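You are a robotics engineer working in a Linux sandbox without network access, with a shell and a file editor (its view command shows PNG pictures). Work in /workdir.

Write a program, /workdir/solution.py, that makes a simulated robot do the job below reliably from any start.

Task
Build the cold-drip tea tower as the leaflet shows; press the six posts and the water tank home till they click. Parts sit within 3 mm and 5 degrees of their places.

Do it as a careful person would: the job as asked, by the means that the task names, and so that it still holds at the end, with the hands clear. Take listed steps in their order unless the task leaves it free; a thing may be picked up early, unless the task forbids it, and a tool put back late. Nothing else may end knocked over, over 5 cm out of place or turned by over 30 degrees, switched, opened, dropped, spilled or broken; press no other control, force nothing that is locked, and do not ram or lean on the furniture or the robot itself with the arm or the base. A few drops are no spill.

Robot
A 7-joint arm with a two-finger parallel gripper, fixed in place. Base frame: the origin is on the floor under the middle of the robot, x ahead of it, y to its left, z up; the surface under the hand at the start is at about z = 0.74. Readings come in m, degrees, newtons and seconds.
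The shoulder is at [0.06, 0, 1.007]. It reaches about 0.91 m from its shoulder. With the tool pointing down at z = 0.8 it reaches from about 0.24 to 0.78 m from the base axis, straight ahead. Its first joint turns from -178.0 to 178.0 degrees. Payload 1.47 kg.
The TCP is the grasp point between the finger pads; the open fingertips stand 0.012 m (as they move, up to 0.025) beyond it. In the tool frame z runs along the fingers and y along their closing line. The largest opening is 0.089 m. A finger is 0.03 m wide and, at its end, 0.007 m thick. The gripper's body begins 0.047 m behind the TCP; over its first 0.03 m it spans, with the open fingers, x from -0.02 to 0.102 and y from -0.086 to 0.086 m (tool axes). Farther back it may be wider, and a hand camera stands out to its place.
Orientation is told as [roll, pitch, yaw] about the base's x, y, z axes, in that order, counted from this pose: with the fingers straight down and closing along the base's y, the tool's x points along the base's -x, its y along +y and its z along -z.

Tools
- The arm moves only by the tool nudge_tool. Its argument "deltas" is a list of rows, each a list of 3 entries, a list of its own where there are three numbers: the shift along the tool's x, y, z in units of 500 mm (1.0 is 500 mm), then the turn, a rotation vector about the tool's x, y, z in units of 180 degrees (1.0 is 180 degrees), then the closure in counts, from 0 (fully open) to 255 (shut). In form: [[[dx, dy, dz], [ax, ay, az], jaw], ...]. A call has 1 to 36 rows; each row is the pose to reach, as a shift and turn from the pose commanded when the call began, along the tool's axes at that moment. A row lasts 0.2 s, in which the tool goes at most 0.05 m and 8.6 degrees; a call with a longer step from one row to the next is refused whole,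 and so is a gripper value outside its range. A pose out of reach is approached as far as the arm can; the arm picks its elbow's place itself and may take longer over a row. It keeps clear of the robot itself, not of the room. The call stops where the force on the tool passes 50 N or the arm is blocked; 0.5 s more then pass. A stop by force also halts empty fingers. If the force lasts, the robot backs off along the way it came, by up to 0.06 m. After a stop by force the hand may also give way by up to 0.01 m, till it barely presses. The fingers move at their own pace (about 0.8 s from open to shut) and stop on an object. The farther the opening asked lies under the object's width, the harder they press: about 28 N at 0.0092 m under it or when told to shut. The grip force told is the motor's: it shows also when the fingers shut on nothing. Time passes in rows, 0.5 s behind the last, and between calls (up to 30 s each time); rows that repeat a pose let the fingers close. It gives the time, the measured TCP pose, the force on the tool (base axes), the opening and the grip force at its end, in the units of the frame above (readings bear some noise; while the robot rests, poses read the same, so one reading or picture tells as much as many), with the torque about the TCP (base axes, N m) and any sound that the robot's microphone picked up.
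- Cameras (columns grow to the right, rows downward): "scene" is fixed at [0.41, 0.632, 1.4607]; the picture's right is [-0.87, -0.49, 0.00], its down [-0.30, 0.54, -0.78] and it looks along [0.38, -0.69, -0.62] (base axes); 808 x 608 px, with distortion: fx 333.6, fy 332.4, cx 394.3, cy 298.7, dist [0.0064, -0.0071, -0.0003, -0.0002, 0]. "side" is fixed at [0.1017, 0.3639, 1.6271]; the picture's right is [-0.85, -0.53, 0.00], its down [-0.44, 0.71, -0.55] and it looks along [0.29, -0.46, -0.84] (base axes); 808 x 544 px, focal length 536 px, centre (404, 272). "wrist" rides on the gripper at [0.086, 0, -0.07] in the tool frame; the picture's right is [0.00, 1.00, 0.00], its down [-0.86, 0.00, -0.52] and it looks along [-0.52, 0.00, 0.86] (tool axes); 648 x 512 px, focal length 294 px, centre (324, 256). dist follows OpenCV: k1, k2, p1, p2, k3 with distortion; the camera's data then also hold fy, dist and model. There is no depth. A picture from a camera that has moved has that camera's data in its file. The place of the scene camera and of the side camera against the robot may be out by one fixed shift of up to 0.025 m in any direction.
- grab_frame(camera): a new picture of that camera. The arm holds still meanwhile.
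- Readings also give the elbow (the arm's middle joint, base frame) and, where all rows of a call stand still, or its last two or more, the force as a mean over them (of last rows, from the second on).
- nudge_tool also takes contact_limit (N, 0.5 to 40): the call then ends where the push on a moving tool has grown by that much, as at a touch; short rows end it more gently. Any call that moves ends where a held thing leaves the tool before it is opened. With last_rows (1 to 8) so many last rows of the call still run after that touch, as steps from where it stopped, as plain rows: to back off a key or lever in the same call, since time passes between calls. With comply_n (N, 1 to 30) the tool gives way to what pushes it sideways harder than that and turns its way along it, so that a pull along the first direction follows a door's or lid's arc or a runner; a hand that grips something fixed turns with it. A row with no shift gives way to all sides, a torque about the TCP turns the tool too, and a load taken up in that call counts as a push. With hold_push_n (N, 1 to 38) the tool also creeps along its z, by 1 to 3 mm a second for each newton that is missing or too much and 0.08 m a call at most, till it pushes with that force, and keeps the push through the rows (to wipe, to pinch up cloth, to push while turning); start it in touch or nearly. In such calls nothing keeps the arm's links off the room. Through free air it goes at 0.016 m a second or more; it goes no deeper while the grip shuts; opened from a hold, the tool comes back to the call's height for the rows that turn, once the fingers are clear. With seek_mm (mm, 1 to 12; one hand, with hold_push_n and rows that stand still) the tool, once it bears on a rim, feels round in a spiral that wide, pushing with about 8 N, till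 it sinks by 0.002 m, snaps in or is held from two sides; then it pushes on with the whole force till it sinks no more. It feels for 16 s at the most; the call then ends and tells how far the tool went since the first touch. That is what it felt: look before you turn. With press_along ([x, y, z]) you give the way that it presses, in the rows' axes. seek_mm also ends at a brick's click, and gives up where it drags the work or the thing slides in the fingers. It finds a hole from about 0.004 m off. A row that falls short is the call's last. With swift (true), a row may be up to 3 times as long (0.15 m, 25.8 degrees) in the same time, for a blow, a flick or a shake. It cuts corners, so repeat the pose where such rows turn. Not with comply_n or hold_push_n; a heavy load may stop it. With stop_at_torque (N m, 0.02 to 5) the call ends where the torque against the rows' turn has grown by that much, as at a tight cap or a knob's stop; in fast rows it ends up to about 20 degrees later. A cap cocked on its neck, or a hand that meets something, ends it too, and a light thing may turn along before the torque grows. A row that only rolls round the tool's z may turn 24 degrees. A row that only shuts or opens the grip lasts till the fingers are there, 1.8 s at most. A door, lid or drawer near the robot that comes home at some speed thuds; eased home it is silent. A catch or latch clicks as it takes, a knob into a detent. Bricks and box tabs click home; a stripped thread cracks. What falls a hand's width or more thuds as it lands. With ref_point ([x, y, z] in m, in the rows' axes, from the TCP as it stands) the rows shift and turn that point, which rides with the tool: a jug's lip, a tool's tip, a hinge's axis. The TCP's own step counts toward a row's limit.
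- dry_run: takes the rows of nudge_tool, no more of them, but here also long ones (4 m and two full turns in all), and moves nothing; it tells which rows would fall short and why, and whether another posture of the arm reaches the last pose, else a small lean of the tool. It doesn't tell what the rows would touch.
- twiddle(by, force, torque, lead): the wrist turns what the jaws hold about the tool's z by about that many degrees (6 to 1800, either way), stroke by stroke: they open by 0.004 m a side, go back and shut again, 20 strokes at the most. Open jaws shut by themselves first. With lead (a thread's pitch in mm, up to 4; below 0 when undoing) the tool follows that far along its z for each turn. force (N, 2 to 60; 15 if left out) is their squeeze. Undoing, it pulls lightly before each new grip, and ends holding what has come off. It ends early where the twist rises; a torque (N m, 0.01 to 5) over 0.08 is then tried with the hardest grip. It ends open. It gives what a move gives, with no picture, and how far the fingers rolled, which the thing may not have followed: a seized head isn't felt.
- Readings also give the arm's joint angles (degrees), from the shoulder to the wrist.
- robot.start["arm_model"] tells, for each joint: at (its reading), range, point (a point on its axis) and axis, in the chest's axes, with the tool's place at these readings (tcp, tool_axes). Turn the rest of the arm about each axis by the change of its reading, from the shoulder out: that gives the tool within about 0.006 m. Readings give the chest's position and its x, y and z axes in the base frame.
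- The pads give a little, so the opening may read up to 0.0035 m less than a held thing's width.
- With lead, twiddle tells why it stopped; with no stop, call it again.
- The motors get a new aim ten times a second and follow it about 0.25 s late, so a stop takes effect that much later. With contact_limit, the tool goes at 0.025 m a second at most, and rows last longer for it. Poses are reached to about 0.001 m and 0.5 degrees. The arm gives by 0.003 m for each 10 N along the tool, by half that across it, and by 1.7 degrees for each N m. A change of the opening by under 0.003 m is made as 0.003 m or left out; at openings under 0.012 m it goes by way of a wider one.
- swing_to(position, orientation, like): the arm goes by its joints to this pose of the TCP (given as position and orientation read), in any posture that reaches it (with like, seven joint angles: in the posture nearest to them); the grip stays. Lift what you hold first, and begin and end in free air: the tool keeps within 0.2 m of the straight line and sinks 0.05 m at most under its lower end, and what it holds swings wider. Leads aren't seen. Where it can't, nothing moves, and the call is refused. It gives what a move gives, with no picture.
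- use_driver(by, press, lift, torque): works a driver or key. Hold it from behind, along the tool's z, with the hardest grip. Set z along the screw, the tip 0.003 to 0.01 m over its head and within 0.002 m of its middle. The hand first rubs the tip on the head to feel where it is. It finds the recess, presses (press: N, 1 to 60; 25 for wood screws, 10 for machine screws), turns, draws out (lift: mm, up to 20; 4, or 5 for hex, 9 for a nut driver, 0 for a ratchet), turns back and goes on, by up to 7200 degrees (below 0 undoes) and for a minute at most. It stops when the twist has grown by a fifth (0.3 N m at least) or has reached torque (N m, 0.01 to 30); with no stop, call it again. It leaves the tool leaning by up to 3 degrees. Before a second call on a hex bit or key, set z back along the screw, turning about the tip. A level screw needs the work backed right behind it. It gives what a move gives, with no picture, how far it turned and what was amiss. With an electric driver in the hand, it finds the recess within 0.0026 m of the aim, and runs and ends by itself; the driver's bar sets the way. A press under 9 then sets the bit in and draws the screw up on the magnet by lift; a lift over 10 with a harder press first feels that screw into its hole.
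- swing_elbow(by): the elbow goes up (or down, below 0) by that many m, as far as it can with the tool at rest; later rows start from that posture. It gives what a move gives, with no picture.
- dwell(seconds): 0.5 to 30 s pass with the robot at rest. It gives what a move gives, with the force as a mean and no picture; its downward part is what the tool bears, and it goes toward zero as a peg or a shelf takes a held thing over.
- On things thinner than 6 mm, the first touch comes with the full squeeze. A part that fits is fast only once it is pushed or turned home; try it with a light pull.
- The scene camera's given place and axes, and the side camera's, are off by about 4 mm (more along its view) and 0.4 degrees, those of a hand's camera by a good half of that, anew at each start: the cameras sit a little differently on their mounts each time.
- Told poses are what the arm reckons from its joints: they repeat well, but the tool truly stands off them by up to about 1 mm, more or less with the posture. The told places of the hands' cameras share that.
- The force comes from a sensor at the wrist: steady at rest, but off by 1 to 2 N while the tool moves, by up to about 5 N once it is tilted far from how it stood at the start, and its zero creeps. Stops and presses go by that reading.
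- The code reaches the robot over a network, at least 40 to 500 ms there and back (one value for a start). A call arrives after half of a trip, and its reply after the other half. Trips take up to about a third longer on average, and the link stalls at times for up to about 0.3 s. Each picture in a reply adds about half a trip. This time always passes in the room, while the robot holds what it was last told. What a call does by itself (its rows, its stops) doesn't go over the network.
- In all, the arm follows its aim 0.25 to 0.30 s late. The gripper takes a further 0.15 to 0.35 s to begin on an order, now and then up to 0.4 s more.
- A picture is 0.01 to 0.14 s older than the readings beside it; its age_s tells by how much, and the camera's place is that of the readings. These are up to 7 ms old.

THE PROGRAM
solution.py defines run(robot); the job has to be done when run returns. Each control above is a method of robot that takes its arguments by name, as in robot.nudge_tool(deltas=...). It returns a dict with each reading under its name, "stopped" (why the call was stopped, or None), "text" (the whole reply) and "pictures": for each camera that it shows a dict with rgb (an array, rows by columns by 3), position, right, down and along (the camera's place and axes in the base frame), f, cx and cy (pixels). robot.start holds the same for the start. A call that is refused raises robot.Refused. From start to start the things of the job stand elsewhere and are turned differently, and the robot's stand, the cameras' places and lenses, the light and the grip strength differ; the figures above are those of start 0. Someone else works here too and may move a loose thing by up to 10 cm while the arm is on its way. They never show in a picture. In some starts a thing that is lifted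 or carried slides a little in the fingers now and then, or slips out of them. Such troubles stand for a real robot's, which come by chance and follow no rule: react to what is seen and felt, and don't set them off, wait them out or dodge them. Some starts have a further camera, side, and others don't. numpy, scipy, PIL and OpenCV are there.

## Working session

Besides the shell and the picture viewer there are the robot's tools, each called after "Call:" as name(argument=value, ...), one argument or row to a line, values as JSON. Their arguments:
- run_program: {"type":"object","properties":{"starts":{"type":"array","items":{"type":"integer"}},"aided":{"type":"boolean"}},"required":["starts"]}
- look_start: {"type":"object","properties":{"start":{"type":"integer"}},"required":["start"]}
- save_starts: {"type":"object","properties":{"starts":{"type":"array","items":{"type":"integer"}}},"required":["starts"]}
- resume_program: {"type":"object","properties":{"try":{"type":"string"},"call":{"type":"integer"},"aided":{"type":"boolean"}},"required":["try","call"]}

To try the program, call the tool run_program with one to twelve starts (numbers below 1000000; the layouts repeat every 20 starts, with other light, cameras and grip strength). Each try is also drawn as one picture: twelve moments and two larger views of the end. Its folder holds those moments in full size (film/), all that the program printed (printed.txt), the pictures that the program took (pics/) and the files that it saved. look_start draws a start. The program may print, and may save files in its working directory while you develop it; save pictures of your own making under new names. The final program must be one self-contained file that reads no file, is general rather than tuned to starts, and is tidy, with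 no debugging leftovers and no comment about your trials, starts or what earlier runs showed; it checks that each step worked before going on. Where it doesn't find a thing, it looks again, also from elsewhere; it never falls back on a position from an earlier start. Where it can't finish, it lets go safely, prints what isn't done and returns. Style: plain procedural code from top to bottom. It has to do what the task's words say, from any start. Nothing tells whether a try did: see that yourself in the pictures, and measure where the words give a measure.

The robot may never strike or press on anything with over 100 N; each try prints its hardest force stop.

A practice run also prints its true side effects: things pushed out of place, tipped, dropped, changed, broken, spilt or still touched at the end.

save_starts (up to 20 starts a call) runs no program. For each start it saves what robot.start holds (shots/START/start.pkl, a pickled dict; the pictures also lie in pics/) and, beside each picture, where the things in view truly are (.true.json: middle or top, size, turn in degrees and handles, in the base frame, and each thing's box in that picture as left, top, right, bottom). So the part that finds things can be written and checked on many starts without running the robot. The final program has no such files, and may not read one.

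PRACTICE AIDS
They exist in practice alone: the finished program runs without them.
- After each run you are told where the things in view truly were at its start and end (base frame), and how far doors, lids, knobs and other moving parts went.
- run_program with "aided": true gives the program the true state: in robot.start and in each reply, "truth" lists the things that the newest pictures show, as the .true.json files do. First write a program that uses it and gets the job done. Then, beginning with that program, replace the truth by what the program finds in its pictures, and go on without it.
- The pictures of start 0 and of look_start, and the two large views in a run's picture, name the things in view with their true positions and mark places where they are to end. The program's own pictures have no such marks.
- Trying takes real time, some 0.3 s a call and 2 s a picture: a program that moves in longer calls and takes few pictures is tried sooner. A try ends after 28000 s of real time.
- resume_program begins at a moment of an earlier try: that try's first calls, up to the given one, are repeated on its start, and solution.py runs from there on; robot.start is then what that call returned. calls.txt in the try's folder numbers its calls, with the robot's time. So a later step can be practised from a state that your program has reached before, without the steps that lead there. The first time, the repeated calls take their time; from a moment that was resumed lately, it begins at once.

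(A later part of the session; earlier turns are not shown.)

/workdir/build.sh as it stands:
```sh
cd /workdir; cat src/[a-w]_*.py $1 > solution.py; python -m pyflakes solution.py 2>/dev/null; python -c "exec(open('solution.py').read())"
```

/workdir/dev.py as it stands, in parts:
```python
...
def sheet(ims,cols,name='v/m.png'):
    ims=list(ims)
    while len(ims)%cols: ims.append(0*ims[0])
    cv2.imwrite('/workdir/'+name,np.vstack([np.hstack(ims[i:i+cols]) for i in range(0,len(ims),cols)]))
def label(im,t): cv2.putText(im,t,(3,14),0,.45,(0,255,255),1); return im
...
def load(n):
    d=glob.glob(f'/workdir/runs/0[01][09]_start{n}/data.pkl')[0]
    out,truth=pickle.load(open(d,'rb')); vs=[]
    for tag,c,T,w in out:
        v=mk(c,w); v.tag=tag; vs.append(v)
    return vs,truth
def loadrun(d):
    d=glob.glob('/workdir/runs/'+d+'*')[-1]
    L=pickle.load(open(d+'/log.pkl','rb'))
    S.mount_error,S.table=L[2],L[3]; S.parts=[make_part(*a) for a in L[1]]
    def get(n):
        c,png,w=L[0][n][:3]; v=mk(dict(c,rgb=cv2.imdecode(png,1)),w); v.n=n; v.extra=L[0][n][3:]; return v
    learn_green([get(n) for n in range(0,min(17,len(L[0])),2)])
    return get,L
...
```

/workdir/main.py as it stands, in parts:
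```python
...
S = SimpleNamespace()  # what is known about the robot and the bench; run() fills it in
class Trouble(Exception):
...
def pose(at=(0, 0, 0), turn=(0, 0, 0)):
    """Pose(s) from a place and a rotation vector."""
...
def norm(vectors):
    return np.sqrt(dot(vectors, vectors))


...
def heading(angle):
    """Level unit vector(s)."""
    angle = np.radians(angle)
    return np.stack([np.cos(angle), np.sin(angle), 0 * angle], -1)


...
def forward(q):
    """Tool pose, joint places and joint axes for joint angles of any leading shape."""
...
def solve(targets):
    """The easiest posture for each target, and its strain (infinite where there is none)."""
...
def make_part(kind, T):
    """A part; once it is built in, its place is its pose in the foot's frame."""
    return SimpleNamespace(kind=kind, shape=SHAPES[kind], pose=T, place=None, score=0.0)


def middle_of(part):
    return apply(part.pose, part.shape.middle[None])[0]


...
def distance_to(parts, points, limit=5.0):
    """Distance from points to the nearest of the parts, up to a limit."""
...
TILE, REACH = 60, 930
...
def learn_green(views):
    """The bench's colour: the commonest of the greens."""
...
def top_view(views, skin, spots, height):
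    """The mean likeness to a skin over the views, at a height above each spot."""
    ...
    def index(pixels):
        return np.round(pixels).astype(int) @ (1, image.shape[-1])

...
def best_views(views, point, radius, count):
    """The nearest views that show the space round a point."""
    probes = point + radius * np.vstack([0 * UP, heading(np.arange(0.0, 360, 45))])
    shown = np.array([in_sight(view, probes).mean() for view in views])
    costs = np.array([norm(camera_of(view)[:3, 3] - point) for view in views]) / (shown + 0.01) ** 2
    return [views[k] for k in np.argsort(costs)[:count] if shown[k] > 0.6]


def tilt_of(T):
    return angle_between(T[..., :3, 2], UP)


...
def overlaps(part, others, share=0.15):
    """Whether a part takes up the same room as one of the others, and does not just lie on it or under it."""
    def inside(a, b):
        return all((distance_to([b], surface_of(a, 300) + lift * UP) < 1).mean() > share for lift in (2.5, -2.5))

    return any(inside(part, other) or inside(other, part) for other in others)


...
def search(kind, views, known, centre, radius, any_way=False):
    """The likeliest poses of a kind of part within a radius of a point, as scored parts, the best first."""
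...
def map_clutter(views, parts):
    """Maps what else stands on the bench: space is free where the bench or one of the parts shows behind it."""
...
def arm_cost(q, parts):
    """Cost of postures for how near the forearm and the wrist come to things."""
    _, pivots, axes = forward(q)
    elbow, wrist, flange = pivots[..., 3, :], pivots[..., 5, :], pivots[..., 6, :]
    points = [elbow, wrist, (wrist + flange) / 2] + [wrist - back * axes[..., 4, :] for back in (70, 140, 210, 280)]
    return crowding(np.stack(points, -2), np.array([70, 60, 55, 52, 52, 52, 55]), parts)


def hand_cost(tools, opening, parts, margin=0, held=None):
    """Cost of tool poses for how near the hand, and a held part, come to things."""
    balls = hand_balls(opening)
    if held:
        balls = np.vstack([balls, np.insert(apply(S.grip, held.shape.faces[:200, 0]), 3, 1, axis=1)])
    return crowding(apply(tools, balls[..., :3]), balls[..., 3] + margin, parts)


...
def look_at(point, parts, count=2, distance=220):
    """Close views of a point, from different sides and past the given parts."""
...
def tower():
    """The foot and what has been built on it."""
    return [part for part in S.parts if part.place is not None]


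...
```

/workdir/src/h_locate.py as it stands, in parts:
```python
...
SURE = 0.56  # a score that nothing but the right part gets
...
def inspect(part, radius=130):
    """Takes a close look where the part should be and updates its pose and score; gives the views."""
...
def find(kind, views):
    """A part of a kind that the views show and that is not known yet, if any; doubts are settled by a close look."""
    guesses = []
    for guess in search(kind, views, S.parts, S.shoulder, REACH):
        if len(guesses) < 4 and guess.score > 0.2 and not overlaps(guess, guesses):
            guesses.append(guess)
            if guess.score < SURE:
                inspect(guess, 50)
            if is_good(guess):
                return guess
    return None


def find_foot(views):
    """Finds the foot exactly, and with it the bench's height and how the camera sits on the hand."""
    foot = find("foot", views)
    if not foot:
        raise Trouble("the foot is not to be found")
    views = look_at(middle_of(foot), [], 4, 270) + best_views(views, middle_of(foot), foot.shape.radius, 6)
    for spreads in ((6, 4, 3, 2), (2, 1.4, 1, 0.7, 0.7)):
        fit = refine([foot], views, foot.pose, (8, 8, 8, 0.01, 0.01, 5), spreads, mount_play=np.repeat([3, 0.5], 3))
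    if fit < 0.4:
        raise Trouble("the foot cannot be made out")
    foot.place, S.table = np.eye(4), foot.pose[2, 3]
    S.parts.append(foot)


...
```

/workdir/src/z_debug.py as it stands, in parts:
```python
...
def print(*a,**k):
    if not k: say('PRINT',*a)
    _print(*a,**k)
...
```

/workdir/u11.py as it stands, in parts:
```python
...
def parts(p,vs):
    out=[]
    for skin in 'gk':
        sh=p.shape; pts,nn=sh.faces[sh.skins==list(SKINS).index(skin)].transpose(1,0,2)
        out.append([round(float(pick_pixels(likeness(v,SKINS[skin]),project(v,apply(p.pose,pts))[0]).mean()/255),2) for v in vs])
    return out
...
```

```bash
cd /workdir; export OMP_NUM_THREADS=1 OPENBLAS_NUM_THREADS=1; cat > u16.py <<'E'
from dev import *
GT=pickle.load(open('gt.pkl','rb'))
def free(part,views):
    ring=np.array((*middle_of(part)[:2],S.table))+(part.shape.radius+10)*heading(np.arange(0.,360,10))
    return top_view(best_views(views,middle_of(part),part.shape.radius,6),'bench',ring,0).mean()
for n in range(30,40):
    vs,_=load(n); vs=[v for v in vs if v.tag!='foot']; S.mount_error=GT[n][1]; learn_green(vs)
    s=''
    for kind in ('amber glass','carafe','tank'):
        known=[make_part(*a) for a in GT[n][0] if a[0]!=kind]; g=[make_part(*a) for a in GT[n][0] if a[0]==kind][0]
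        gs=[]
        for p in search(kind,vs,known,S.shoulder,REACH):
            if len(gs)<3 and not overlaps(p,gs): gs.append(p)
        s+=' | '+' '.join('%s%.2f/%.2f'%('*' if norm(middle_of(p)-middle_of(g))<15 else '',p.score,free(p,vs)) for p in gs)
    print(n,s,flush=True)
E
time python u16.py; sed -n 395,432p runs/019_start84/log.txt | cut -c1-220
```

```text
30  | *0.53/0.80 0.40/0.66 0.40/0.28 | *0.35/0.81 0.21/0.46 0.20/0.37 | *0.49/0.61 0.29/0.68 0.24/0.45
31  | *0.55/0.72 0.37/0.38 0.37/0.76 | *0.50/0.55 0.18/0.91 0.17/0.41 | *0.55/0.53 0.23/0.00 0.23/0.42
32  | *0.57/0.76 0.35/0.30 0.32/0.54 | *0.43/0.86 0.21/0.55 0.20/0.69 | *0.53/0.78 0.22/0.64 0.18/0.01
33  | *0.51/0.61 0.46/0.73 0.45/0.39 | *0.41/0.85 0.22/0.41 0.20/0.37 | *0.53/0.62 0.33/0.49 0.24/0.44
34  | *0.57/0.72 0.42/0.34 0.33/0.59 | *0.43/0.81 0.19/0.39 0.17/0.73 | *0.47/0.80 0.21/0.69 0.21/0.33
35  | *0.57/0.83 0.44/0.74 0.37/0.37 | *0.38/0.84 0.25/0.52 0.21/0.44 | *0.56/0.84 0.32/0.66 0.25/0.36
36  | *0.56/0.76 0.39/0.33 0.31/0.60 | *0.41/0.56 0.22/0.77 0.19/0.62 | *0.51/0.65 0.22/0.02 0.20/0.57
37  | *0.51/0.81 0.43/0.35 0.38/0.60 | *0.38/0.96 0.20/0.54 0.17/0.31 | *0.50/0.75 0.22/0.52 0.22/0.83
38  | *0.55/0.84 0.48/0.76 0.45/0.39 | *0.42/0.93 0.24/0.22 0.21/0.48 | *0.54/0.86 0.25/0.42 0.24/0.50
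39  | *0.54/0.76 0.45/0.36 0.39/0.64 | *0.38/0.90 0.22/0.65 0.22/0.22 | *0.52/0.81 0.24/0.50 0.23/0.35
1944 == tank (call 1385)
1953 inspect tank 0.22->0.18 moved 61.4 tilt 89 [-31. 640. 766.] [212, 213] ERR [ 6731.4  4476.5 60776.2] tilt 89/117
2026  find_tower [  -0.1    0.    -0.     0.    -0.  -120. ]
2059 inspect tank 0.22->0.27 moved 54.1 tilt 97 [540. 600. 780.] [234, 235] ERR [ 7306.   4437.7 60790.5] tilt 97/117
2071 inspect tank 0.21->0.24 moved 78.3 tilt 72 [657. 483. 771.] [236, 237] ERR [ 7422.4  4320.5 60780.7] tilt 72/117
2090 inspect tank 0.20->0.21 moved 22.7 tilt 120 [-33. 682. 781.] [238, 239] ERR [ 6729.4  4519.7 60792. ] tilt 120/117
2106 inspect tank 0.20->0.20 moved 19.0 tilt 93 [569. 516. 770.] [240, 241] ERR [ 7333.8  4351.7 60779.8] tilt 93/117
2110 stock table 739.9 [-1.2  0.2 -1.3  0.  -0.2  0.2] foot 0.61 large 0.72 small 0.70 thick 0.55 thick 0.63 thick 0.42 thin  0.65 thin  0.62 thin  0.64 infus 0.67 dish 0.87 amber 0.62 caraf 0.56 nozzl 0.78 lid 0.72 tank
2130 inspect tank 0.27->0.26 moved 53.5 tilt 87 [574. 559. 773.] [242, 243] ERR [ 7339.3  4397.7 60783. ] tilt 87/117
2132 plan tank cost 49.0 tilt 30 open 63 [ 60.  63.  -1.  90.  39. -44. -68.] 
2146   approach [20  6  0] False off [ 0.2  0.8 -0.6] 0.4 F [-2.7, -1.7, 1.4]
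2153 PRINT Trying again: the fingers did not close on the tank.
2223  find_tower [-0.2 -0.  -0.1  0.  -0.  -0. ]
2247    #1620 swing_to stop: the arm was blocked; the commanded pose is now the measured one | heard None F [-1.6, -1.4, -0.5] w 0.0148
2259 inspect tank 0.26->0.22 moved 5.4 tilt 79 [664. 488. 769.] [265, 266] ERR [ 7429.6  4323.7 60779.1] tilt 79/117
2276 inspect tank 0.23->0.25 moved 45.9 tilt 91 [590. 571. 771.] [267, 268] ERR [ 7354.8  4409.8 60780.9] tilt 91/117
2287 inspect tank 0.23->0.25 moved 47.4 tilt 121 [587. 580. 792.] [269, 270] ERR [ 7351.8  4418.8 60802.5] tilt 121/117
2299 inspect tank 0.22->0.24 moved 45.5 tilt 89 [586. 576. 777.] [271, 272] ERR [ 7350.6  4414.7 60786.7] tilt 89/117
2301 stock table 739.9 [-1.2  0.2 -1.3  0.  -0.2  0.2] foot 0.61 large 0.72 small 0.70 thick 0.55 thick 0.63 thick 0.42 thin  0.65 thin  0.62 thin  0.64 infus 0.67 dish 0.87 amber 0.62 caraf 0.56 nozzl 0.78 lid 0.73 tank
2301 == tank (call 1664)
2317 inspect tank 0.25->0.24 moved 8.4 tilt 90 [585. 573. 777.] [273, 274] ERR [ 7349.4  4411.6 60787.2] tilt 90/117
2388  find_tower [ 0.1  0.1  0.2  0.   0.  -0. ]
2422 inspect tank 0.23->0.25 moved 47.1 tilt 90 [587. 573. 777.] [295, 296] ERR [ 7352.1  4412.  60787.2] tilt 90/117
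2435 inspect tank 0.23->0.24 moved 45.2 tilt 121 [587. 581. 792.] [297, 298] ERR [ 7352.   4419.1 60802.7] tilt 121/117
2446 inspect tank 0.22->0.27 moved 41.0 tilt 87 [586. 576. 776.] [299, 300] ERR [ 7350.9  4414.6 60785.7] tilt 87/117
2458 inspect tank 0.20->0.24 moved 41.8 tilt 90 [589. 575. 770.] [301, 302] ERR [ 7353.1  4413.5 60780.2] tilt 90/117
2462 stock table 739.9 [-1.2  0.2 -1.3  0.  -0.2  0.2] foot 0.61 large 0.72 small 0.70 thick 0.55 thick 0.63 thick 0.42 thin  0.65 thin  0.62 thin  0.64 infus 0.67 dish 0.87 amber 0.62 caraf 0.56 nozzl 0.78 lid 0.72 tank
2481 inspect tank 0.27->0.25 moved 1.4 tilt 85 [585. 576. 775.] [303, 304] ERR [ 7349.5  4414.4 60785.2] tilt 85/117
2483 plan tank cost 9.6 tilt 75 open 80 [ 54.  59.  -3.  64. -34.  42.   3.] 
2492    #1811 nudge_tool stop: stopped in row 4: the force on the tool changed by as much as was asked; the commanded pose now lies on the ro | heard None F [-1.7, -1.6, -0.2] w 0.08
2492   approach [20  6  0] True off [-9.   0.1 15.3] 0.1 F [-1.7, -1.6, -0.2]
2494 PRINT Trying again: the hand met something on its way to the tank.
2494 == tank (call 1813)
2508 inspect tank 0.25->0.24 moved 1.9 tilt 84 [587. 576. 775.] [306, 307] ERR [ 7351.5  4415.1 60784.6] tilt 84/117
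2576  find_tower [  0.   -0.   -0.1  -0.    0.  120. ]
2596    #1906 swing_to stop: the arm was blocked; the commanded pose is now the measured one | heard None F [-1.9, -1.5, 0.0] w 0.014
2607 inspect tank 0.26->0.24 moved 16.4 tilt 52 [671. 502. 781.] [328, 329] ERR [ 7433.7  4338.  60789.3] tilt 52/117
2622 inspect tank 0.24->0.25 moved 48.0 tilt 89 [587. 574. 773.] [330, 331] ERR [ 7352.1  4412.4 60782.6] tilt 89/117
real	2m31.281s
user	2m30.752s
sys	0m0.400s
```

View /workdir/start0/pics/000_side.png

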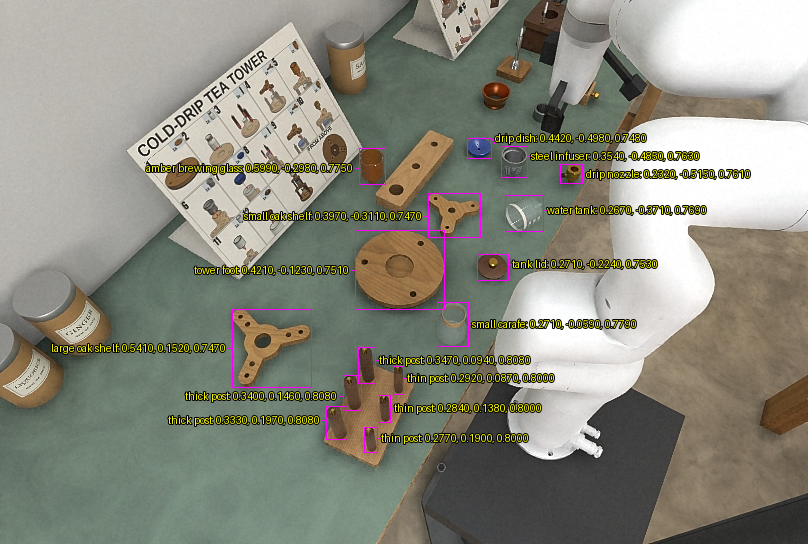

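```bash
cd /workdir; python - <<'E'
import re
p='src/h_locate.py'; s=open(p).read()
old=s[s.index('    guesses = []\n    for guess in search(kind'):s.index('def find_foot')]
new='''    guesses, best = [], None
    for guess in search(kind, views, S.parts, S.shoulder, REACH):
        if len(guesses) < 4 and guess.score > (best.score if best else 0.2) and not overlaps(guess, guesses):
            guesses.append(guess)
            if guess.score < SURE:
                inspect(guess, 50)
            best = max(filter(is_good, guesses), key=lambda part: part.score, default=None)
    return best


'''
open(p,'w').write(s.replace(old,new))
E
grep -nE "^ *(161[6-9]|162[0-4]|190[2-9])\b" runs/019_start84/calls.txt | cut -c1-330; ls runs/019_start84 | head; ls runs/019_start84/film
```

```text
1616:1616 2503.2 s grab_frame
1617:1617 2504.9 s swing_to
1618:1618 2506.9 s swing_to
1619:1619 2509.0 s swing_to
1620:1620 2510.9 s swing_to
1621:1621 2513.0 s swing_to
1622:1622 2515.4 s swing_to
1623:1623 2517.7 s swing_to
1624:1624 2520.0 s swing_to
1902:1902 2920.8 s swing_to
1903:1903 2922.5 s swing_to
1904:1904 2924.2 s swing_to
1905:1905 2925.4 s swing_to
1906:1906 2926.9 s swing_to
1907:1907 2929.1 s swing_to
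1908:1908 2931.5 s swing_to
1909:1909 2933.8 s swing_to
calls.txt
film
film.png
log.pkl
log.txt
pics
printed.txt
solution.py
state1003.pkl
state1030.pkl
00_0s.png
01_77s.png
02_277s.png
03_529s.png
04_997s.png
05_1361s.png
06_2068s.png
07_2820s.png
08_3657s.png
09_4269s.png
10_4983s.png
11_5550s.png
```

```bash
cd /workdir; export OMP_NUM_THREADS=1 OPENBLAS_NUM_THREADS=1; cat > u17.py <<'E'
from dev import *
get,L=loadrun('019_start84')
ims=[]
for n in (263,264,265,266,327,328,329,236,237):
    v=get(n); q=solve(v.tool[None])[0][0]
    print(n,v.tool[:3,3].round(),'tilt %.0f'%(180-tilt_of(v.tool)),q.round(),forward(q)[1][[3,5,6]].round().tolist())
    ims.append(label(cv2.resize(v.rgb[...,::-1],None,fx=.75,fy=.75),str(n)))
sheet(ims,3)
E
python u17.py
```

```text
263 [565. 303. 975.] tilt 15 [27. 34.  0. 67. 10. 90. 41.] [[247.0, 94.0, 1219.0], [560.0, 252.0, 1229.0], [602.0, 293.0, 1120.0]]
264 [444. 188. 945.] tilt 30 [ 17. -16.   0. 143.  39.  43.  95.] [[33.0, -8.0, 1303.0], [338.0, 83.0, 1156.0], [425.0, 116.0, 1075.0]]
265 [635. 387. 864.] tilt 45 [ 25.  36.   4.  95.  65.  33. -99.] [[252.0, 93.0, 1214.0], [521.0, 246.0, 1047.0], [609.0, 284.0, 970.0]]
266 [633. 379. 944.] tilt 30 [ 30.  30.  -2.  88.  33.  45. 113.] [[228.0, 94.0, 1235.0], [527.0, 252.0, 1142.0], [614.0, 306.0, 1073.0]]
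327 [443. 188. 946.] tilt 30 [ 17. -16.   0. 143.  39.  43.  95.] [[32.0, -8.0, 1303.0], [337.0, 83.0, 1157.0], [424.0, 116.0, 1075.0]]
328 [629. 359. 927.] tilt 45 [ 23.  27.   3. 100.  59.  37. -94.] [[223.0, 72.0, 1246.0], [512.0, 214.0, 1105.0], [602.0, 257.0, 1033.0]]
329 [635. 380. 944.] tilt 30 [ 29.  31.  -1.  87.  32.  45. 114.] [[230.0, 94.0, 1233.0], [529.0, 254.0, 1142.0], [615.0, 308.0, 1074.0]]
236 [712. 305. 833.] tilt 60 [   8.   56.    4.   70.   67.   63. -118.] [[330.0, 43.0, 1126.0], [645.0, 109.0, 987.0], [712.0, 175.0, 908.0]]
237 [660. 339. 864.] tilt 45 [ 22.  33.   6. 100.  70.  21. -96.] [[247.0, 83.0, 1223.0], [511.0, 230.0, 1044.0], [607.0, 247.0, 970.0]]
```

View /workdir/v/m.png

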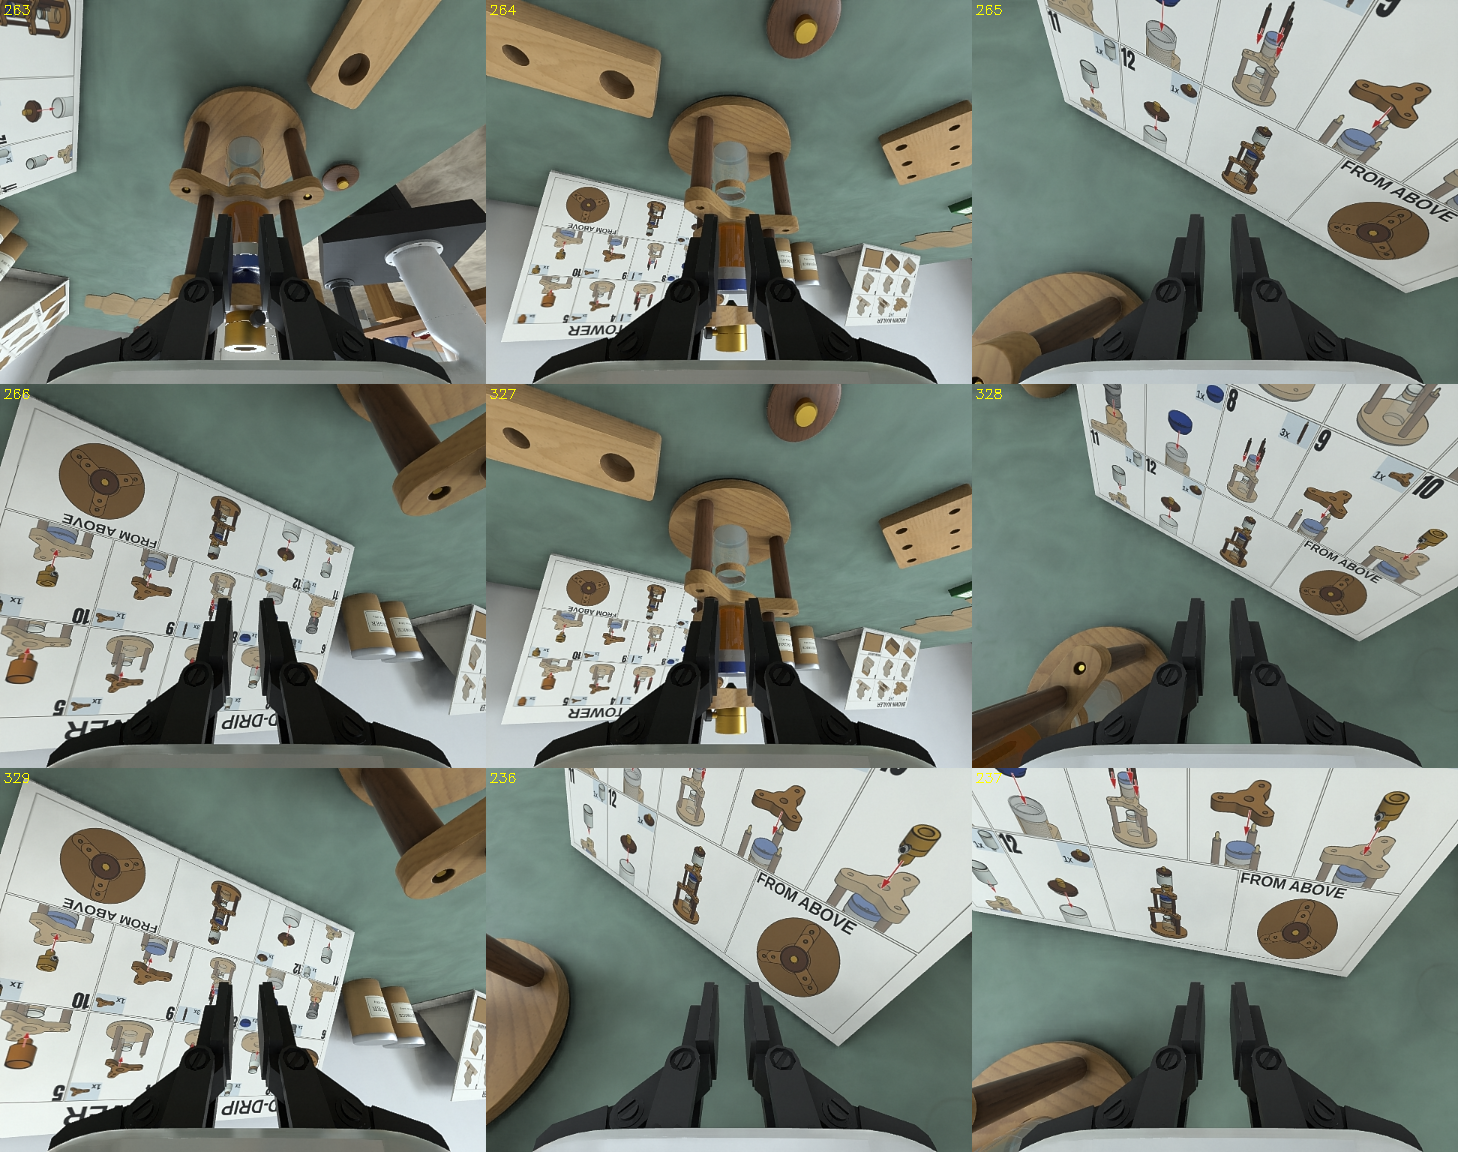

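```bash
cd /workdir; export OMP_NUM_THREADS=1 OPENBLAS_NUM_THREADS=1; ls runs/019_start84 | tr '\n' ' '; cat runs/019_start84/printed.txt | tail -12 | cut -c1-400; cat > u18.py <<'E'
import dev
from dev import *
get,L=loadrun('019_start84')
d=pickle.load(open('runs/019_start84/state1385.pkl','rb'))
S.parts=[]
for k,T,pl in L[0][264][3]:
    S.parts.append(make_part(k,T)); S.parts[-1].place=pl
d.pop('parts'); S.__dict__.update(d); S.clutter=np.float32(S.clutter)
vs=[get(n) for n in range(244,261)]; map_clutter(vs,tower())
print('foot',S.parts[0].pose[:3,3])
S.q=solve(get(264).tool[None])[0][0]; S.opening=14
def sw(q,h=3):
    for p in np.linspace(S.q,q,4)[1:]:
        T,pv,ax=forward(p); print('   ',p.round(),T[:3,3].round(),'wrist',pv[5].round(),'arm %.1f hand %.1f'%(arm_cost(p,S.parts),hand_cost(T[None],14,S.parts)[0]),'gap',[int(distance_to(tower(),x[None],300.)[0]) for x in (pv[3],pv[5],pv[6],pv[5]-100*ax[4])])
    print('swing'); S.q=q
dev.swing=sw; dev.snap=lambda:print('SNAP')
look_at(np.array([664.,485,769]),S.parts)
E
python u18.py
```

```text
calls.txt film film.png log.pkl log.txt pics printed.txt solution.py state1003.pkl state1030.pkl state105.pkl state1160.pkl state1206.pkl state1232.pkl state131.pkl state1385.pkl state1664.pkl state176.pkl state1813.pkl state1967.pkl state202.pkl state2228.pkl state2375.pkl state245.pkl state2510.pkl state269.pkl state2785.pkl state2956.pkl state3110.pkl state315.pkl state3386.pkl state341.pkl state3533.pkl state437.pkl state478.pkl state530.pkl state558.pkl state574.pkl state624.pkl state671.pkl state762.pkl state815.pkl state860.pkl state905.pkl state954.pkl Trying again: the hand met something on its way to the tank.
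Trying again: there is no way to take the tank.
Trying again: the hand met something on its way to the tank.
Trying again: there is no way to take the tank.
Trying again: the hand met something on its way to the tank.
Trying again: the fingers did not close on the tank.
Trying again: the hand met something on its way to the tank.
Trying again: the fingers did not close on the tank.
Trying again: the hand met something on its way to the tank.
Trying again: the tank is no longer where it was.
Stopping: the tank could not be put in. Not built in: tank, lid.
real time 4923
foot [480.73 325.9  739.92]Traceback (most recent call last):
  File "/workdir/u18.py", line 17, in <module>
    look_at(np.array([664.,485,769]),S.parts)
    ~~~~~~~^^^^^^^^^^^^^^^^^^^^^^^^^^^^^^^^^^
  File "/workdir/main.py", line 1024, in look_at
    travel(q[best])
    ~~~~~~^^^^^^^^^
  File "/workdir/main.py", line 978, in travel
    with suppress(S.robot.Refused):
                  ^^^^^^^
AttributeError: 'types.SimpleNamespace' object has no attribute 'robot'. Did you mean: 'room'?
```

```bash
cd /workdir; export OMP_NUM_THREADS=1 OPENBLAS_NUM_THREADS=1; sed -i 's/^S.q=solve/S.robot=SimpleNamespace(Refused=KeyError); S.q=solve/' u18.py; python u18.py
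```

```text
foot [480.73 325.9  739.92]
    [ 16. -15.   0. 133.  33.  50.  77.] [ 468.  199. 1005.] wrist [ 359.   88. 1211.] arm 0.0 hand 0.0 gap [300, 300, 216, 300]
    [ 16. -15.   0. 124.  26.  57.  58.] [ 485.  199. 1065.] wrist [ 369.   90. 1269.] arm 0.0 hand 0.0 gap [300, 300, 262, 300]
    [ 16. -15.   0. 114.  20.  64.  40.] [ 495.  191. 1125.] wrist [ 371.   90. 1328.] arm 0.0 hand 0.0 gap [300, 300, 300, 300]
swing
    [ 16. -15.   0. 104.  13.  71.  22.] [ 500.  174. 1185.] wrist [ 363.   86. 1386.] arm 0.0 hand 0.0 gap [300, 300, 300, 300]
    [ 16. -15.   0.  95.   7.  78.   4.] [ 497.  150. 1244.] wrist [ 346.   81. 1442.] arm 0.0 hand 0.0 gap [300, 300, 300, 300]
    [ 16. -15.   0.  85.   0.  85. -14.] [ 487.  119. 1302.] wrist [ 320.   72. 1494.] arm 0.0 hand 0.0 gap [300, 300, 300, 300]
swing
    [ 15.  -5.   1.  85.  12.  81. -31.] [ 530.  184. 1242.] wrist [ 394.   96. 1443.] arm 0.0 hand 0.0 gap [300, 300, 300, 300]
    [ 15.   4.   1.  84.  24.  76. -48.] [ 566.  242. 1180.] wrist [ 459.  117. 1380.] arm 0.0 hand 0.0 gap [300, 300, 300, 300]
    [ 15.  14.   2.  84.  35.  72. -65.] [ 596.  289. 1116.] wrist [ 513.  135. 1306.] arm 0.0 hand 0.0 gap [300, 300, 287, 300]
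swing
    [ 15.  24.   3.  84.  47.  67. -82.] [ 623.  325. 1048.] wrist [ 555.  149. 1223.] arm 0.0 hand 0.0 gap [300, 283, 226, 300]
    [  15.   34.    3.   83.   59.   63. -100.] [647. 350. 973.] wrist [ 583.  159. 1135.] arm 0.0 hand 0.0 gap [300, 213, 180, 247]
    [  14.   43.    4.   83.   71.   58. -117.] [664. 361. 890.] wrist [ 596.  165. 1043.] arm 0.0 hand 0.0 gap [300, 159, 167, 184]
swing
    [  14.   46.    4.   83.   72.   58. -119.] [665. 362. 869.] wrist [ 598.  166. 1024.] arm 0.0 hand 0.0 gap [300, 152, 168, 172]
    [  14.   48.    4.   82.   73.   57. -120.] [665. 362. 849.] wrist [ 599.  167. 1005.] arm 0.0 hand 0.0 gap [300, 147, 166, 161]
    [  15.   50.    4.   82.   73.   56. -122.] [664. 361. 828.] wrist [600. 168. 987.] arm 0.0 hand 0.0 gap [300, 143, 161, 151]
swing
SNAP
    [  14.   44.    4.   78.   69.   61. -112.] [678. 368. 926.] wrist [ 609.  165. 1070.] arm 0.0 hand 0.0 gap [300, 180, 182, 200]
    [  14.   38.    4.   74.   65.   65. -102.] [ 677.  368. 1023.] wrist [ 605.  158. 1155.] arm 0.0 hand 0.0 gap [300, 238, 218, 258]
    [ 14.  31.   4.  70.  60.  70. -91.] [ 664.  361. 1115.] wrist [ 588.  149. 1240.] arm 0.0 hand 0.0 gap [300, 300, 273, 300]
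swing
    [ 19.  33.   3.  67.  67.  55. -93.] [ 699.  408. 1150.] wrist [ 576.  200. 1242.] arm 0.0 hand 0.0 gap [300, 288, 281, 300]
    [ 25.  34.   3.  65.  74.  39. -94.] [ 722.  441. 1182.] wrist [ 560.  250. 1243.] arm 0.0 hand 0.0 gap [300, 270, 287, 289]
    [ 31.  36.   2.  62.  81.  24. -95.] [ 734.  461. 1206.] wrist [ 538.  298. 1245.] arm 0.0 hand 0.0 gap [300, 262, 287, 279]
swing
    [ 37.  37.   2.  60.  88.   9. -96.] [ 734.  472. 1218.] wrist [ 510.  345. 1247.] arm 0.0 hand 0.0 gap [300, 260, 281, 276]
    [ 42.  38.   1.  57.  95.  -7. -97.] [ 720.  475. 1215.] wrist [ 478.  390. 1248.] arm 0.0 hand 0.0 gap [300, 265, 267, 276]
    [ 48.  40.   1.  55. 102. -22. -99.] [ 691.  474. 1199.] wrist [ 442.  431. 1249.] arm 0.0 hand 0.0 gap [300, 276, 251, 283]
swing
    [  54.   41.    0.   52.  109.  -37. -100.] [ 647.  470. 1174.] wrist [ 400.  468. 1250.] arm 0.0 hand 0.0 gap [300, 297, 236, 297]
    [  60.   43.    0.   50.  115.  -53. -101.] [ 587.  465. 1144.] wrist [ 355.  502. 1251.] arm 0.0 hand 0.0 gap [300, 300, 232, 300]
    [  65.   44.   -0.   47.  122.  -68. -102.] [ 512.  457. 1115.] wrist [ 306.  531. 1252.] arm 0.0 hand 0.0 gap [300, 300, 244, 300]
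swing
    [ 66.  52.  -1.  52. 116. -63. -89.] [ 532.  477. 1026.] wrist [ 316.  557. 1142.] arm 0.0 hand 0.0 gap [300, 288, 178, 272]
    [ 66.  59.  -1.  57. 110. -58. -75.] [541. 487. 930.] wrist [ 316.  565. 1030.] arm 0.0 hand 0.0 gap [297, 245, 138, 222]
    [ 67.  67.  -2.  62. 104. -53. -62.] [540. 485. 828.] wrist [309. 552. 920.] arm 0.0 hand 0.0 gap [276, 219, 124, 199]
swing
SNAP
```

```bash
cd /workdir; sh build.sh src/z_debug.py; cp -r src src_v20
```

```text
(no output)
```

Call:
run_program(
  starts=[80,91,93,70,72,104],
  aided=true,
)

```text
start 80: the program ran to its end; ended at 1275 s after 857 calls; force stops 0; side effects: none; picture: runs/020_start80/film.png
truly, at the start (base frame, m): tower foot middle [0.421, -0.123, 0.751], turned 174.0 degrees; small carafe middle [0.271, -0.059, 0.779], turned 133.0 degrees; large oak shelf middle [0.541, 0.153, 0.747], turned 16.0 degrees; amber brewing glass middle [0.599, -0.298, 0.775], turned -60.0 degrees; steel infuser middle [0.354, -0.485, 0.763], turned 58.0 degrees; drip dish middle [0.442, -0.498, 0.748], turned 6.0 degrees; small oak shelf middle [0.397, -0.311, 0.747], turned 137.0 degrees; drip nozzle middle [0.233, -0.514, 0.761], turned 136.0 degrees; tank lid middle [0.272, -0.224, 0.753], turned 180.0 degrees; thick post middle [0.333, 0.198, 0.808], turned -82.0 degrees; thick post middle [0.34, 0.146, 0.808], turned -82.0 degrees; thick post middle [0.347, 0.095, 0.808], turned -82.0 degrees; thin post middle [0.277, 0.19, 0.8], turned -82.0 degrees; thin post middle [0.284, 0.138, 0.8], turned -82.0 degrees; thin post middle [0.292, 0.087, 0.8], turned -82.0 degrees; water tank middle [0.267, -0.371, 0.769], turned -26.0 degrees
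truly, at the end (base frame, m): tower foot middle [0.42, -0.126, 0.751], turned 172.0 degrees; small carafe middle [0.42, -0.127, 0.794], turned 80.0 degrees; large oak shelf middle [0.436, -0.12, 0.868], turned -69.0 degrees; amber brewing glass middle [0.42, -0.125, 0.888], turned -21.0 degrees; steel infuser middle [0.42, -0.126, 0.911], turned 96.0 degrees; drip dish middle [0.42, -0.126, 0.936], turned 15.0 degrees; small oak shelf middle [0.418, -0.138, 0.965], turned 171.0 degrees; drip nozzle middle [0.421, -0.121, 0.972], turned 169.0 degrees; tank lid middle [0.42, -0.127, 1.058], turned -159.0 degrees; thick post middle [0.483, -0.101, 0.812], turned -150.0 degrees; thick post middle [0.41, -0.193, 0.812], turned 164.0 degrees; thick post middle [0.366, -0.084, 0.812], turned 151.0 degrees; thin post middle [0.383, -0.097, 0.917], turned -16.0 degrees; thin post middle [0.412, -0.172, 0.917], turned 176.0 degrees; thin post middle [0.462, -0.109, 0.917], turned -121.0 degrees; water tank middle [0.42, -0.127, 1.016], turned -92.0 degrees
The tower is built.
real time 1349

start 91: the program ran to its end; ended at 1451 s after 908 calls; force stops 0; side effects: none; picture: runs/020_start91/film.png
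truly, at the start (base frame, m): tower foot middle [0.522, 0.003, 0.751], turned -173.0 degrees; small carafe middle [0.248, -0.132, 0.779], turned 39.0 degrees; large oak shelf middle [0.535, 0.283, 0.747], turned 124.0 degrees; amber brewing glass middle [0.296, -0.004, 0.775], turned 53.0 degrees; steel infuser middle [0.408, -0.408, 0.763], turned 82.0 degrees; drip dish middle [0.262, -0.444, 0.748], turned -100.0 degrees; small oak shelf middle [0.406, -0.262, 0.747], turned 87.0 degrees; drip nozzle middle [0.349, -0.161, 0.761], turned -120.0 degrees; tank lid middle [0.364, 0.094, 0.753], turned 42.0 degrees; thick post middle [0.302, 0.296, 0.808], turned -72.0 degrees; thick post middle [0.318, 0.247, 0.808], turned -72.0 degrees; thick post middle [0.333, 0.197, 0.808], turned -72.0 degrees; thin post middle [0.249, 0.279, 0.8], turned -72.0 degrees; thin post middle [0.264, 0.23, 0.8], turned -72.0 degrees; thin post middle [0.28, 0.18, 0.8], turned -72.0 degrees; water tank middle [0.614, -0.341, 0.769], turned -172.0 degrees
truly, at the end (base frame, m): tower foot middle [0.525, 0.005, 0.751], turned -170.0 degrees; small carafe middle [0.526, 0.005, 0.794], turned 23.0 degrees; large oak shelf middle [0.509, 0.012, 0.868], turned 70.0 degrees; amber brewing glass middle [0.525, 0.005, 0.888], turned 20.0 degrees; steel infuser middle [0.524, 0.006, 0.911], turned 150.0 degrees; drip dish middle [0.524, 0.005, 0.936], turned -22.0 degrees; small oak shelf middle [0.515, 0.01, 0.965], turned 70.0 degrees; drip nozzle middle [0.521, 0.003, 0.972], turned -53.0 degrees; tank lid middle [0.526, 0.007, 1.058], turned 58.0 degrees; thick post middle [0.577, 0.049, 0.812], turned -78.0 degrees; thick post middle [0.537, -0.062, 0.812], turned 177.0 degrees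; thick post middle [0.461, 0.029, 0.812], turned 163.0 degrees; thin post middle [0.56, 0.036, 0.917], turned -118.0 degrees; thin post middle [0.533, -0.039, 0.917], turned 155.0 degrees; thin post middle [0.482, 0.022, 0.917], turned -3.0 degrees; water tank middle [0.526, 0.007, 1.016], turned 109.0 degrees
Trying again: the dish slipped out of the fingers.
Trying again: the lid slipped out of the fingers.
The tower is built.
real time 1501

start 93: the program ran to its end; ended at 1626 s after 1050 calls; force stops 0; side effects: none; picture: runs/020_start93/film.png
truly, at the start (base frame, m): tower foot middle [0.473, 0.449, 0.751], turned 141.0 degrees; small carafe middle [0.223, 0.395, 0.779], turned 20.0 degrees; large oak shelf middle [0.254, 0.591, 0.747], turned 28.0 degrees; amber brewing glass middle [0.743, 0.332, 0.775], turned 119.0 degrees; steel infuser middle [0.766, 0.065, 0.763], turned 145.0 degrees; drip dish middle [0.679, 0.134, 0.748], turned -80.0 degrees; small oak shelf middle [0.464, 0.141, 0.747], turned 138.0 degrees; drip nozzle middle [0.823, 0.368, 0.761], turned 136.0 degrees; tank lid middle [0.315, 0.268, 0.753], turned 178.0 degrees; thick post middle [0.093, 0.534, 0.808], turned -36.0 degrees; thick post middle [0.135, 0.504, 0.808], turned -36.0 degrees; thick post middle [0.177, 0.473, 0.808], turned -36.0 degrees; thin post middle [0.06, 0.489, 0.8], turned -36.0 degrees; thin post middle [0.102, 0.459, 0.8], turned -36.0 degrees; thin post middle [0.144, 0.428, 0.8], turned -36.0 degrees; water tank middle [0.616, 0.23, 0.769], turned -149.0 degrees
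truly, at the end (base frame, m): tower foot middle [0.588, 0.406, 0.751], turned 56.0 degrees; small carafe middle [0.587, 0.406, 0.794], turned -41.0 degrees; large oak shelf middle [0.603, 0.413, 0.868], turned -64.0 degrees; amber brewing glass middle [0.586, 0.405, 0.888], turned 8.0 degrees; steel infuser middle [0.586, 0.405, 0.911], turned 98.0 degrees; drip dish middle [0.686, 0.486, 0.764], turned 127.0 degrees; small oak shelf middle [0.585, 0.394, 0.965], turned 176.0 degrees; drip nozzle middle [0.586, 0.411, 0.972], turned 177.0 degrees; tank lid middle [0.585, 0.406, 1.058], turned -66.0 degrees; thick post middle [0.649, 0.436, 0.812], turned -146.0 degrees; thick post middle [0.583, 0.338, 0.812], turned 154.0 degrees; thick post middle [0.531, 0.444, 0.812], turned 139.0 degrees; thin post middle [0.584, 0.36, 0.917], turned -27.0 degrees; thin post middle [0.549, 0.432, 0.917], turned 155.0 degrees; thin post middle [0.628, 0.426, 0.917], turned 50.0 degrees; water tank middle [0.586, 0.406, 1.016], turned -154.0 degrees
Trying again: the dish slipped out of the fingers.
Trying again: the small shelf does not go in.
The tower is built.
real time 1702

start 70: the program ran to its end; ended at 1869 s after 1028 calls; force stops 0; side effects: none; picture: runs/020_start70/film.png
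truly, at the start (base frame, m): tower foot middle [0.403, 0.441, 0.751], turned 68.0 degrees; small carafe middle [0.174, 0.38, 0.779], turned -25.0 degrees; large oak shelf middle [0.247, 0.638, 0.747], turned -58.0 degrees; amber brewing glass middle [0.74, 0.342, 0.765], turned -55.0 degrees; steel infuser middle [0.577, 0.014, 0.763], turned -53.0 degrees; drip dish middle [0.378, 0.155, 0.748], turned -67.0 degrees; small oak shelf middle [0.517, 0.189, 0.747], turned -40.0 degrees; drip nozzle middle [0.823, 0.363, 0.753], turned 109.0 degrees; tank lid middle [0.246, 0.28, 0.753], turned -174.0 degrees; thick post middle [0.098, 0.558, 0.808], turned -51.0 degrees; thick post middle [0.13, 0.517, 0.808], turned -51.0 degrees; thick post middle [0.163, 0.477, 0.808], turned -51.0 degrees; thin post middle [0.054, 0.523, 0.8], turned -51.0 degrees; thin post middle [0.087, 0.483, 0.8], turned -51.0 degrees; thin post middle [0.119, 0.442, 0.8], turned -51.0 degrees; water tank middle [0.524, 0.194, 0.784], turned -4.0 degrees
truly, at the end (base frame, m): tower foot middle [0.403, 0.442, 0.751], turned 69.0 degrees; small carafe middle [0.403, 0.443, 0.794], turned -76.0 degrees; large oak shelf middle [0.417, 0.453, 0.868], turned -51.0 degrees; amber brewing glass middle [0.403, 0.442, 0.888], turned 156.0 degrees; steel infuser middle [0.403, 0.441, 0.911], turned -15.0 degrees; drip dish middle [0.403, 0.441, 0.936], turned -31.0 degrees; small oak shelf middle [0.393, 0.447, 0.965], turned 69.0 degrees; drip nozzle middle [0.404, 0.447, 0.972], turned -171.0 degrees; tank lid middle [0.405, 0.441, 1.058], turned -150.0 degrees; thick post middle [0.34, 0.466, 0.812], turned -45.0 degrees; thick post middle [0.414, 0.375, 0.812], turned -1.0 degrees; thick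 post middle [0.456, 0.485, 0.812], turned -72.0 degrees; thin post middle [0.411, 0.397, 0.917], turned 152.0 degrees; thin post middle [0.361, 0.459, 0.917], turned -13.0 degrees; thin post middle [0.439, 0.471, 0.917], turned -109.0 degrees; water tank middle [0.405, 0.442, 1.016], turned -77.0 degrees
Trying again: the carafe slipped out of the fingers.
The tower is built.
real time 1770

start 72: the program ran to its end; ended at 1481 s after 941 calls; force stops 0; side effects: none; picture: runs/020_start72/film.png
truly, at the start (base frame, m): tower foot middle [0.523, -0.069, 0.751], turned -164.0 degrees; small carafe middle [0.348, -0.091, 0.779], turned 162.0 degrees; large oak shelf middle [0.524, 0.204, 0.747], turned 60.0 degrees; amber brewing glass middle [0.713, -0.53, 0.775], turned -176.0 degrees; steel infuser middle [0.715, -0.402, 0.763], turned 156.0 degrees; drip dish middle [0.312, -0.441, 0.748], turned -126.0 degrees; small oak shelf middle [0.469, -0.301, 0.747], turned 86.0 degrees; drip nozzle middle [0.481, -0.583, 0.761], turned -139.0 degrees; tank lid middle [0.345, -0.224, 0.753], turned 12.0 degrees; thick post middle [0.346, 0.22, 0.808], turned -80.0 degrees; thick post middle [0.355, 0.169, 0.808], turned -80.0 degrees; thick post middle [0.364, 0.118, 0.808], turned -80.0 degrees; thin post middle [0.291, 0.21, 0.8], turned -80.0 degrees; thin post middle [0.3, 0.159, 0.8], turned -80.0 degrees; thin post middle [0.309, 0.108, 0.8], turned -80.0 degrees; water tank middle [0.345, -0.311, 0.769], turned 94.0 degrees
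truly, at the end (base frame, m): tower foot middle [0.519, -0.071, 0.751], turned -162.0 degrees; small carafe middle [0.519, -0.071, 0.794], turned -147.0 degrees; large oak shelf middle [0.502, -0.067, 0.868], turned 78.0 degrees; amber brewing glass middle [0.519, -0.07, 0.888], turned 142.0 degrees; steel infuser middle [0.52, -0.069, 0.911], turned -110.0 degrees; drip dish middle [0.52, -0.069, 0.936], turned -107.0 degrees; small oak shelf middle [0.523, -0.081, 0.965], turned -162.0 degrees; drip nozzle middle [0.515, -0.074, 0.972], turned -40.0 degrees; tank lid middle [0.519, -0.069, 1.058], turned 15.0 degrees; thick post middle [0.564, -0.021, 0.812], turned -137.0 degrees; thick post middle [0.453, -0.058, 0.812], turned 162.0 degrees; thick post middle [0.541, -0.136, 0.812], turned -168.0 degrees; thin post middle [0.534, -0.114, 0.917], turned 163.0 degrees; thin post middle [0.474, -0.061, 0.917], turned 14.0 degrees; thin post middle [0.55, -0.036, 0.917], turned -106.0 degrees; water tank middle [0.519, -0.069, 1.016], turned -128.0 degrees
Trying again: the hand met something on its way to the large shelf.
The tower is built.
real time 1534

start 104: the program ran to its end; ended at 1279 s after 854 calls; force stops 0; side effects: none; picture: runs/020_start104/film.png
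truly, at the start (base frame, m): tower foot middle [0.477, 0.331, 0.751], turned -51.0 degrees; small carafe middle [0.287, 0.297, 0.779], turned 111.0 degrees; large oak shelf middle [0.33, 0.508, 0.747], turned 133.0 degrees; amber brewing glass middle [0.698, 0.27, 0.775], turned 85.0 degrees; steel infuser middle [0.833, 0.051, 0.763], turned -70.0 degrees; drip dish middle [0.406, 0.059, 0.748], turned -109.0 degrees; small oak shelf middle [0.533, -0.026, 0.747], turned 125.0 degrees; drip nozzle middle [0.737, 0.141, 0.753], turned 146.0 degrees; tank lid middle [0.382, 0.19, 0.753], turned 79.0 degrees; thick post middle [0.198, 0.473, 0.808], turned -63.0 degrees; thick post middle [0.221, 0.427, 0.808], turned -63.0 degrees; thick post middle [0.245, 0.381, 0.808], turned -63.0 degrees; thin post middle [0.148, 0.448, 0.8], turned -63.0 degrees; thin post middle [0.172, 0.401, 0.8], turned -63.0 degrees; thin post middle [0.195, 0.355, 0.8], turned -63.0 degrees; water tank middle [0.568, 0.08, 0.768], turned 26.0 degrees
truly, at the end (base frame, m): tower foot middle [0.477, 0.331, 0.751], turned -51.0 degrees; small carafe middle [0.477, 0.332, 0.794], turned 90.0 degrees; large oak shelf middle [0.46, 0.337, 0.868], turned 69.0 degrees; amber brewing glass middle [0.476, 0.331, 0.888], turned 80.0 degrees; steel infuser middle [0.476, 0.332, 0.911], turned -76.0 degrees; drip dish middle [0.476, 0.332, 0.936], turned -40.0 degrees; small oak shelf middle [0.478, 0.32, 0.965], turned -171.0 degrees; drip nozzle middle [0.48, 0.329, 0.972], turned 67.0 degrees; tank lid middle [0.475, 0.332, 1.058], turned 148.0 degrees; thick post middle [0.488, 0.264, 0.812], turned -159.0 degrees; thick post middle [0.413, 0.355, 0.812], turned -53.0 degrees; thick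 post middle [0.529, 0.374, 0.812], turned -69.0 degrees; thin post middle [0.484, 0.286, 0.917], turned 141.0 degrees; thin post middle [0.433, 0.347, 0.917], turned -23.0 degrees; thin post middle [0.512, 0.36, 0.917], turned -144.0 degrees; water tank middle [0.475, 0.331, 1.016], turned 28.0 degrees
The tower is built.
real time 1299
```

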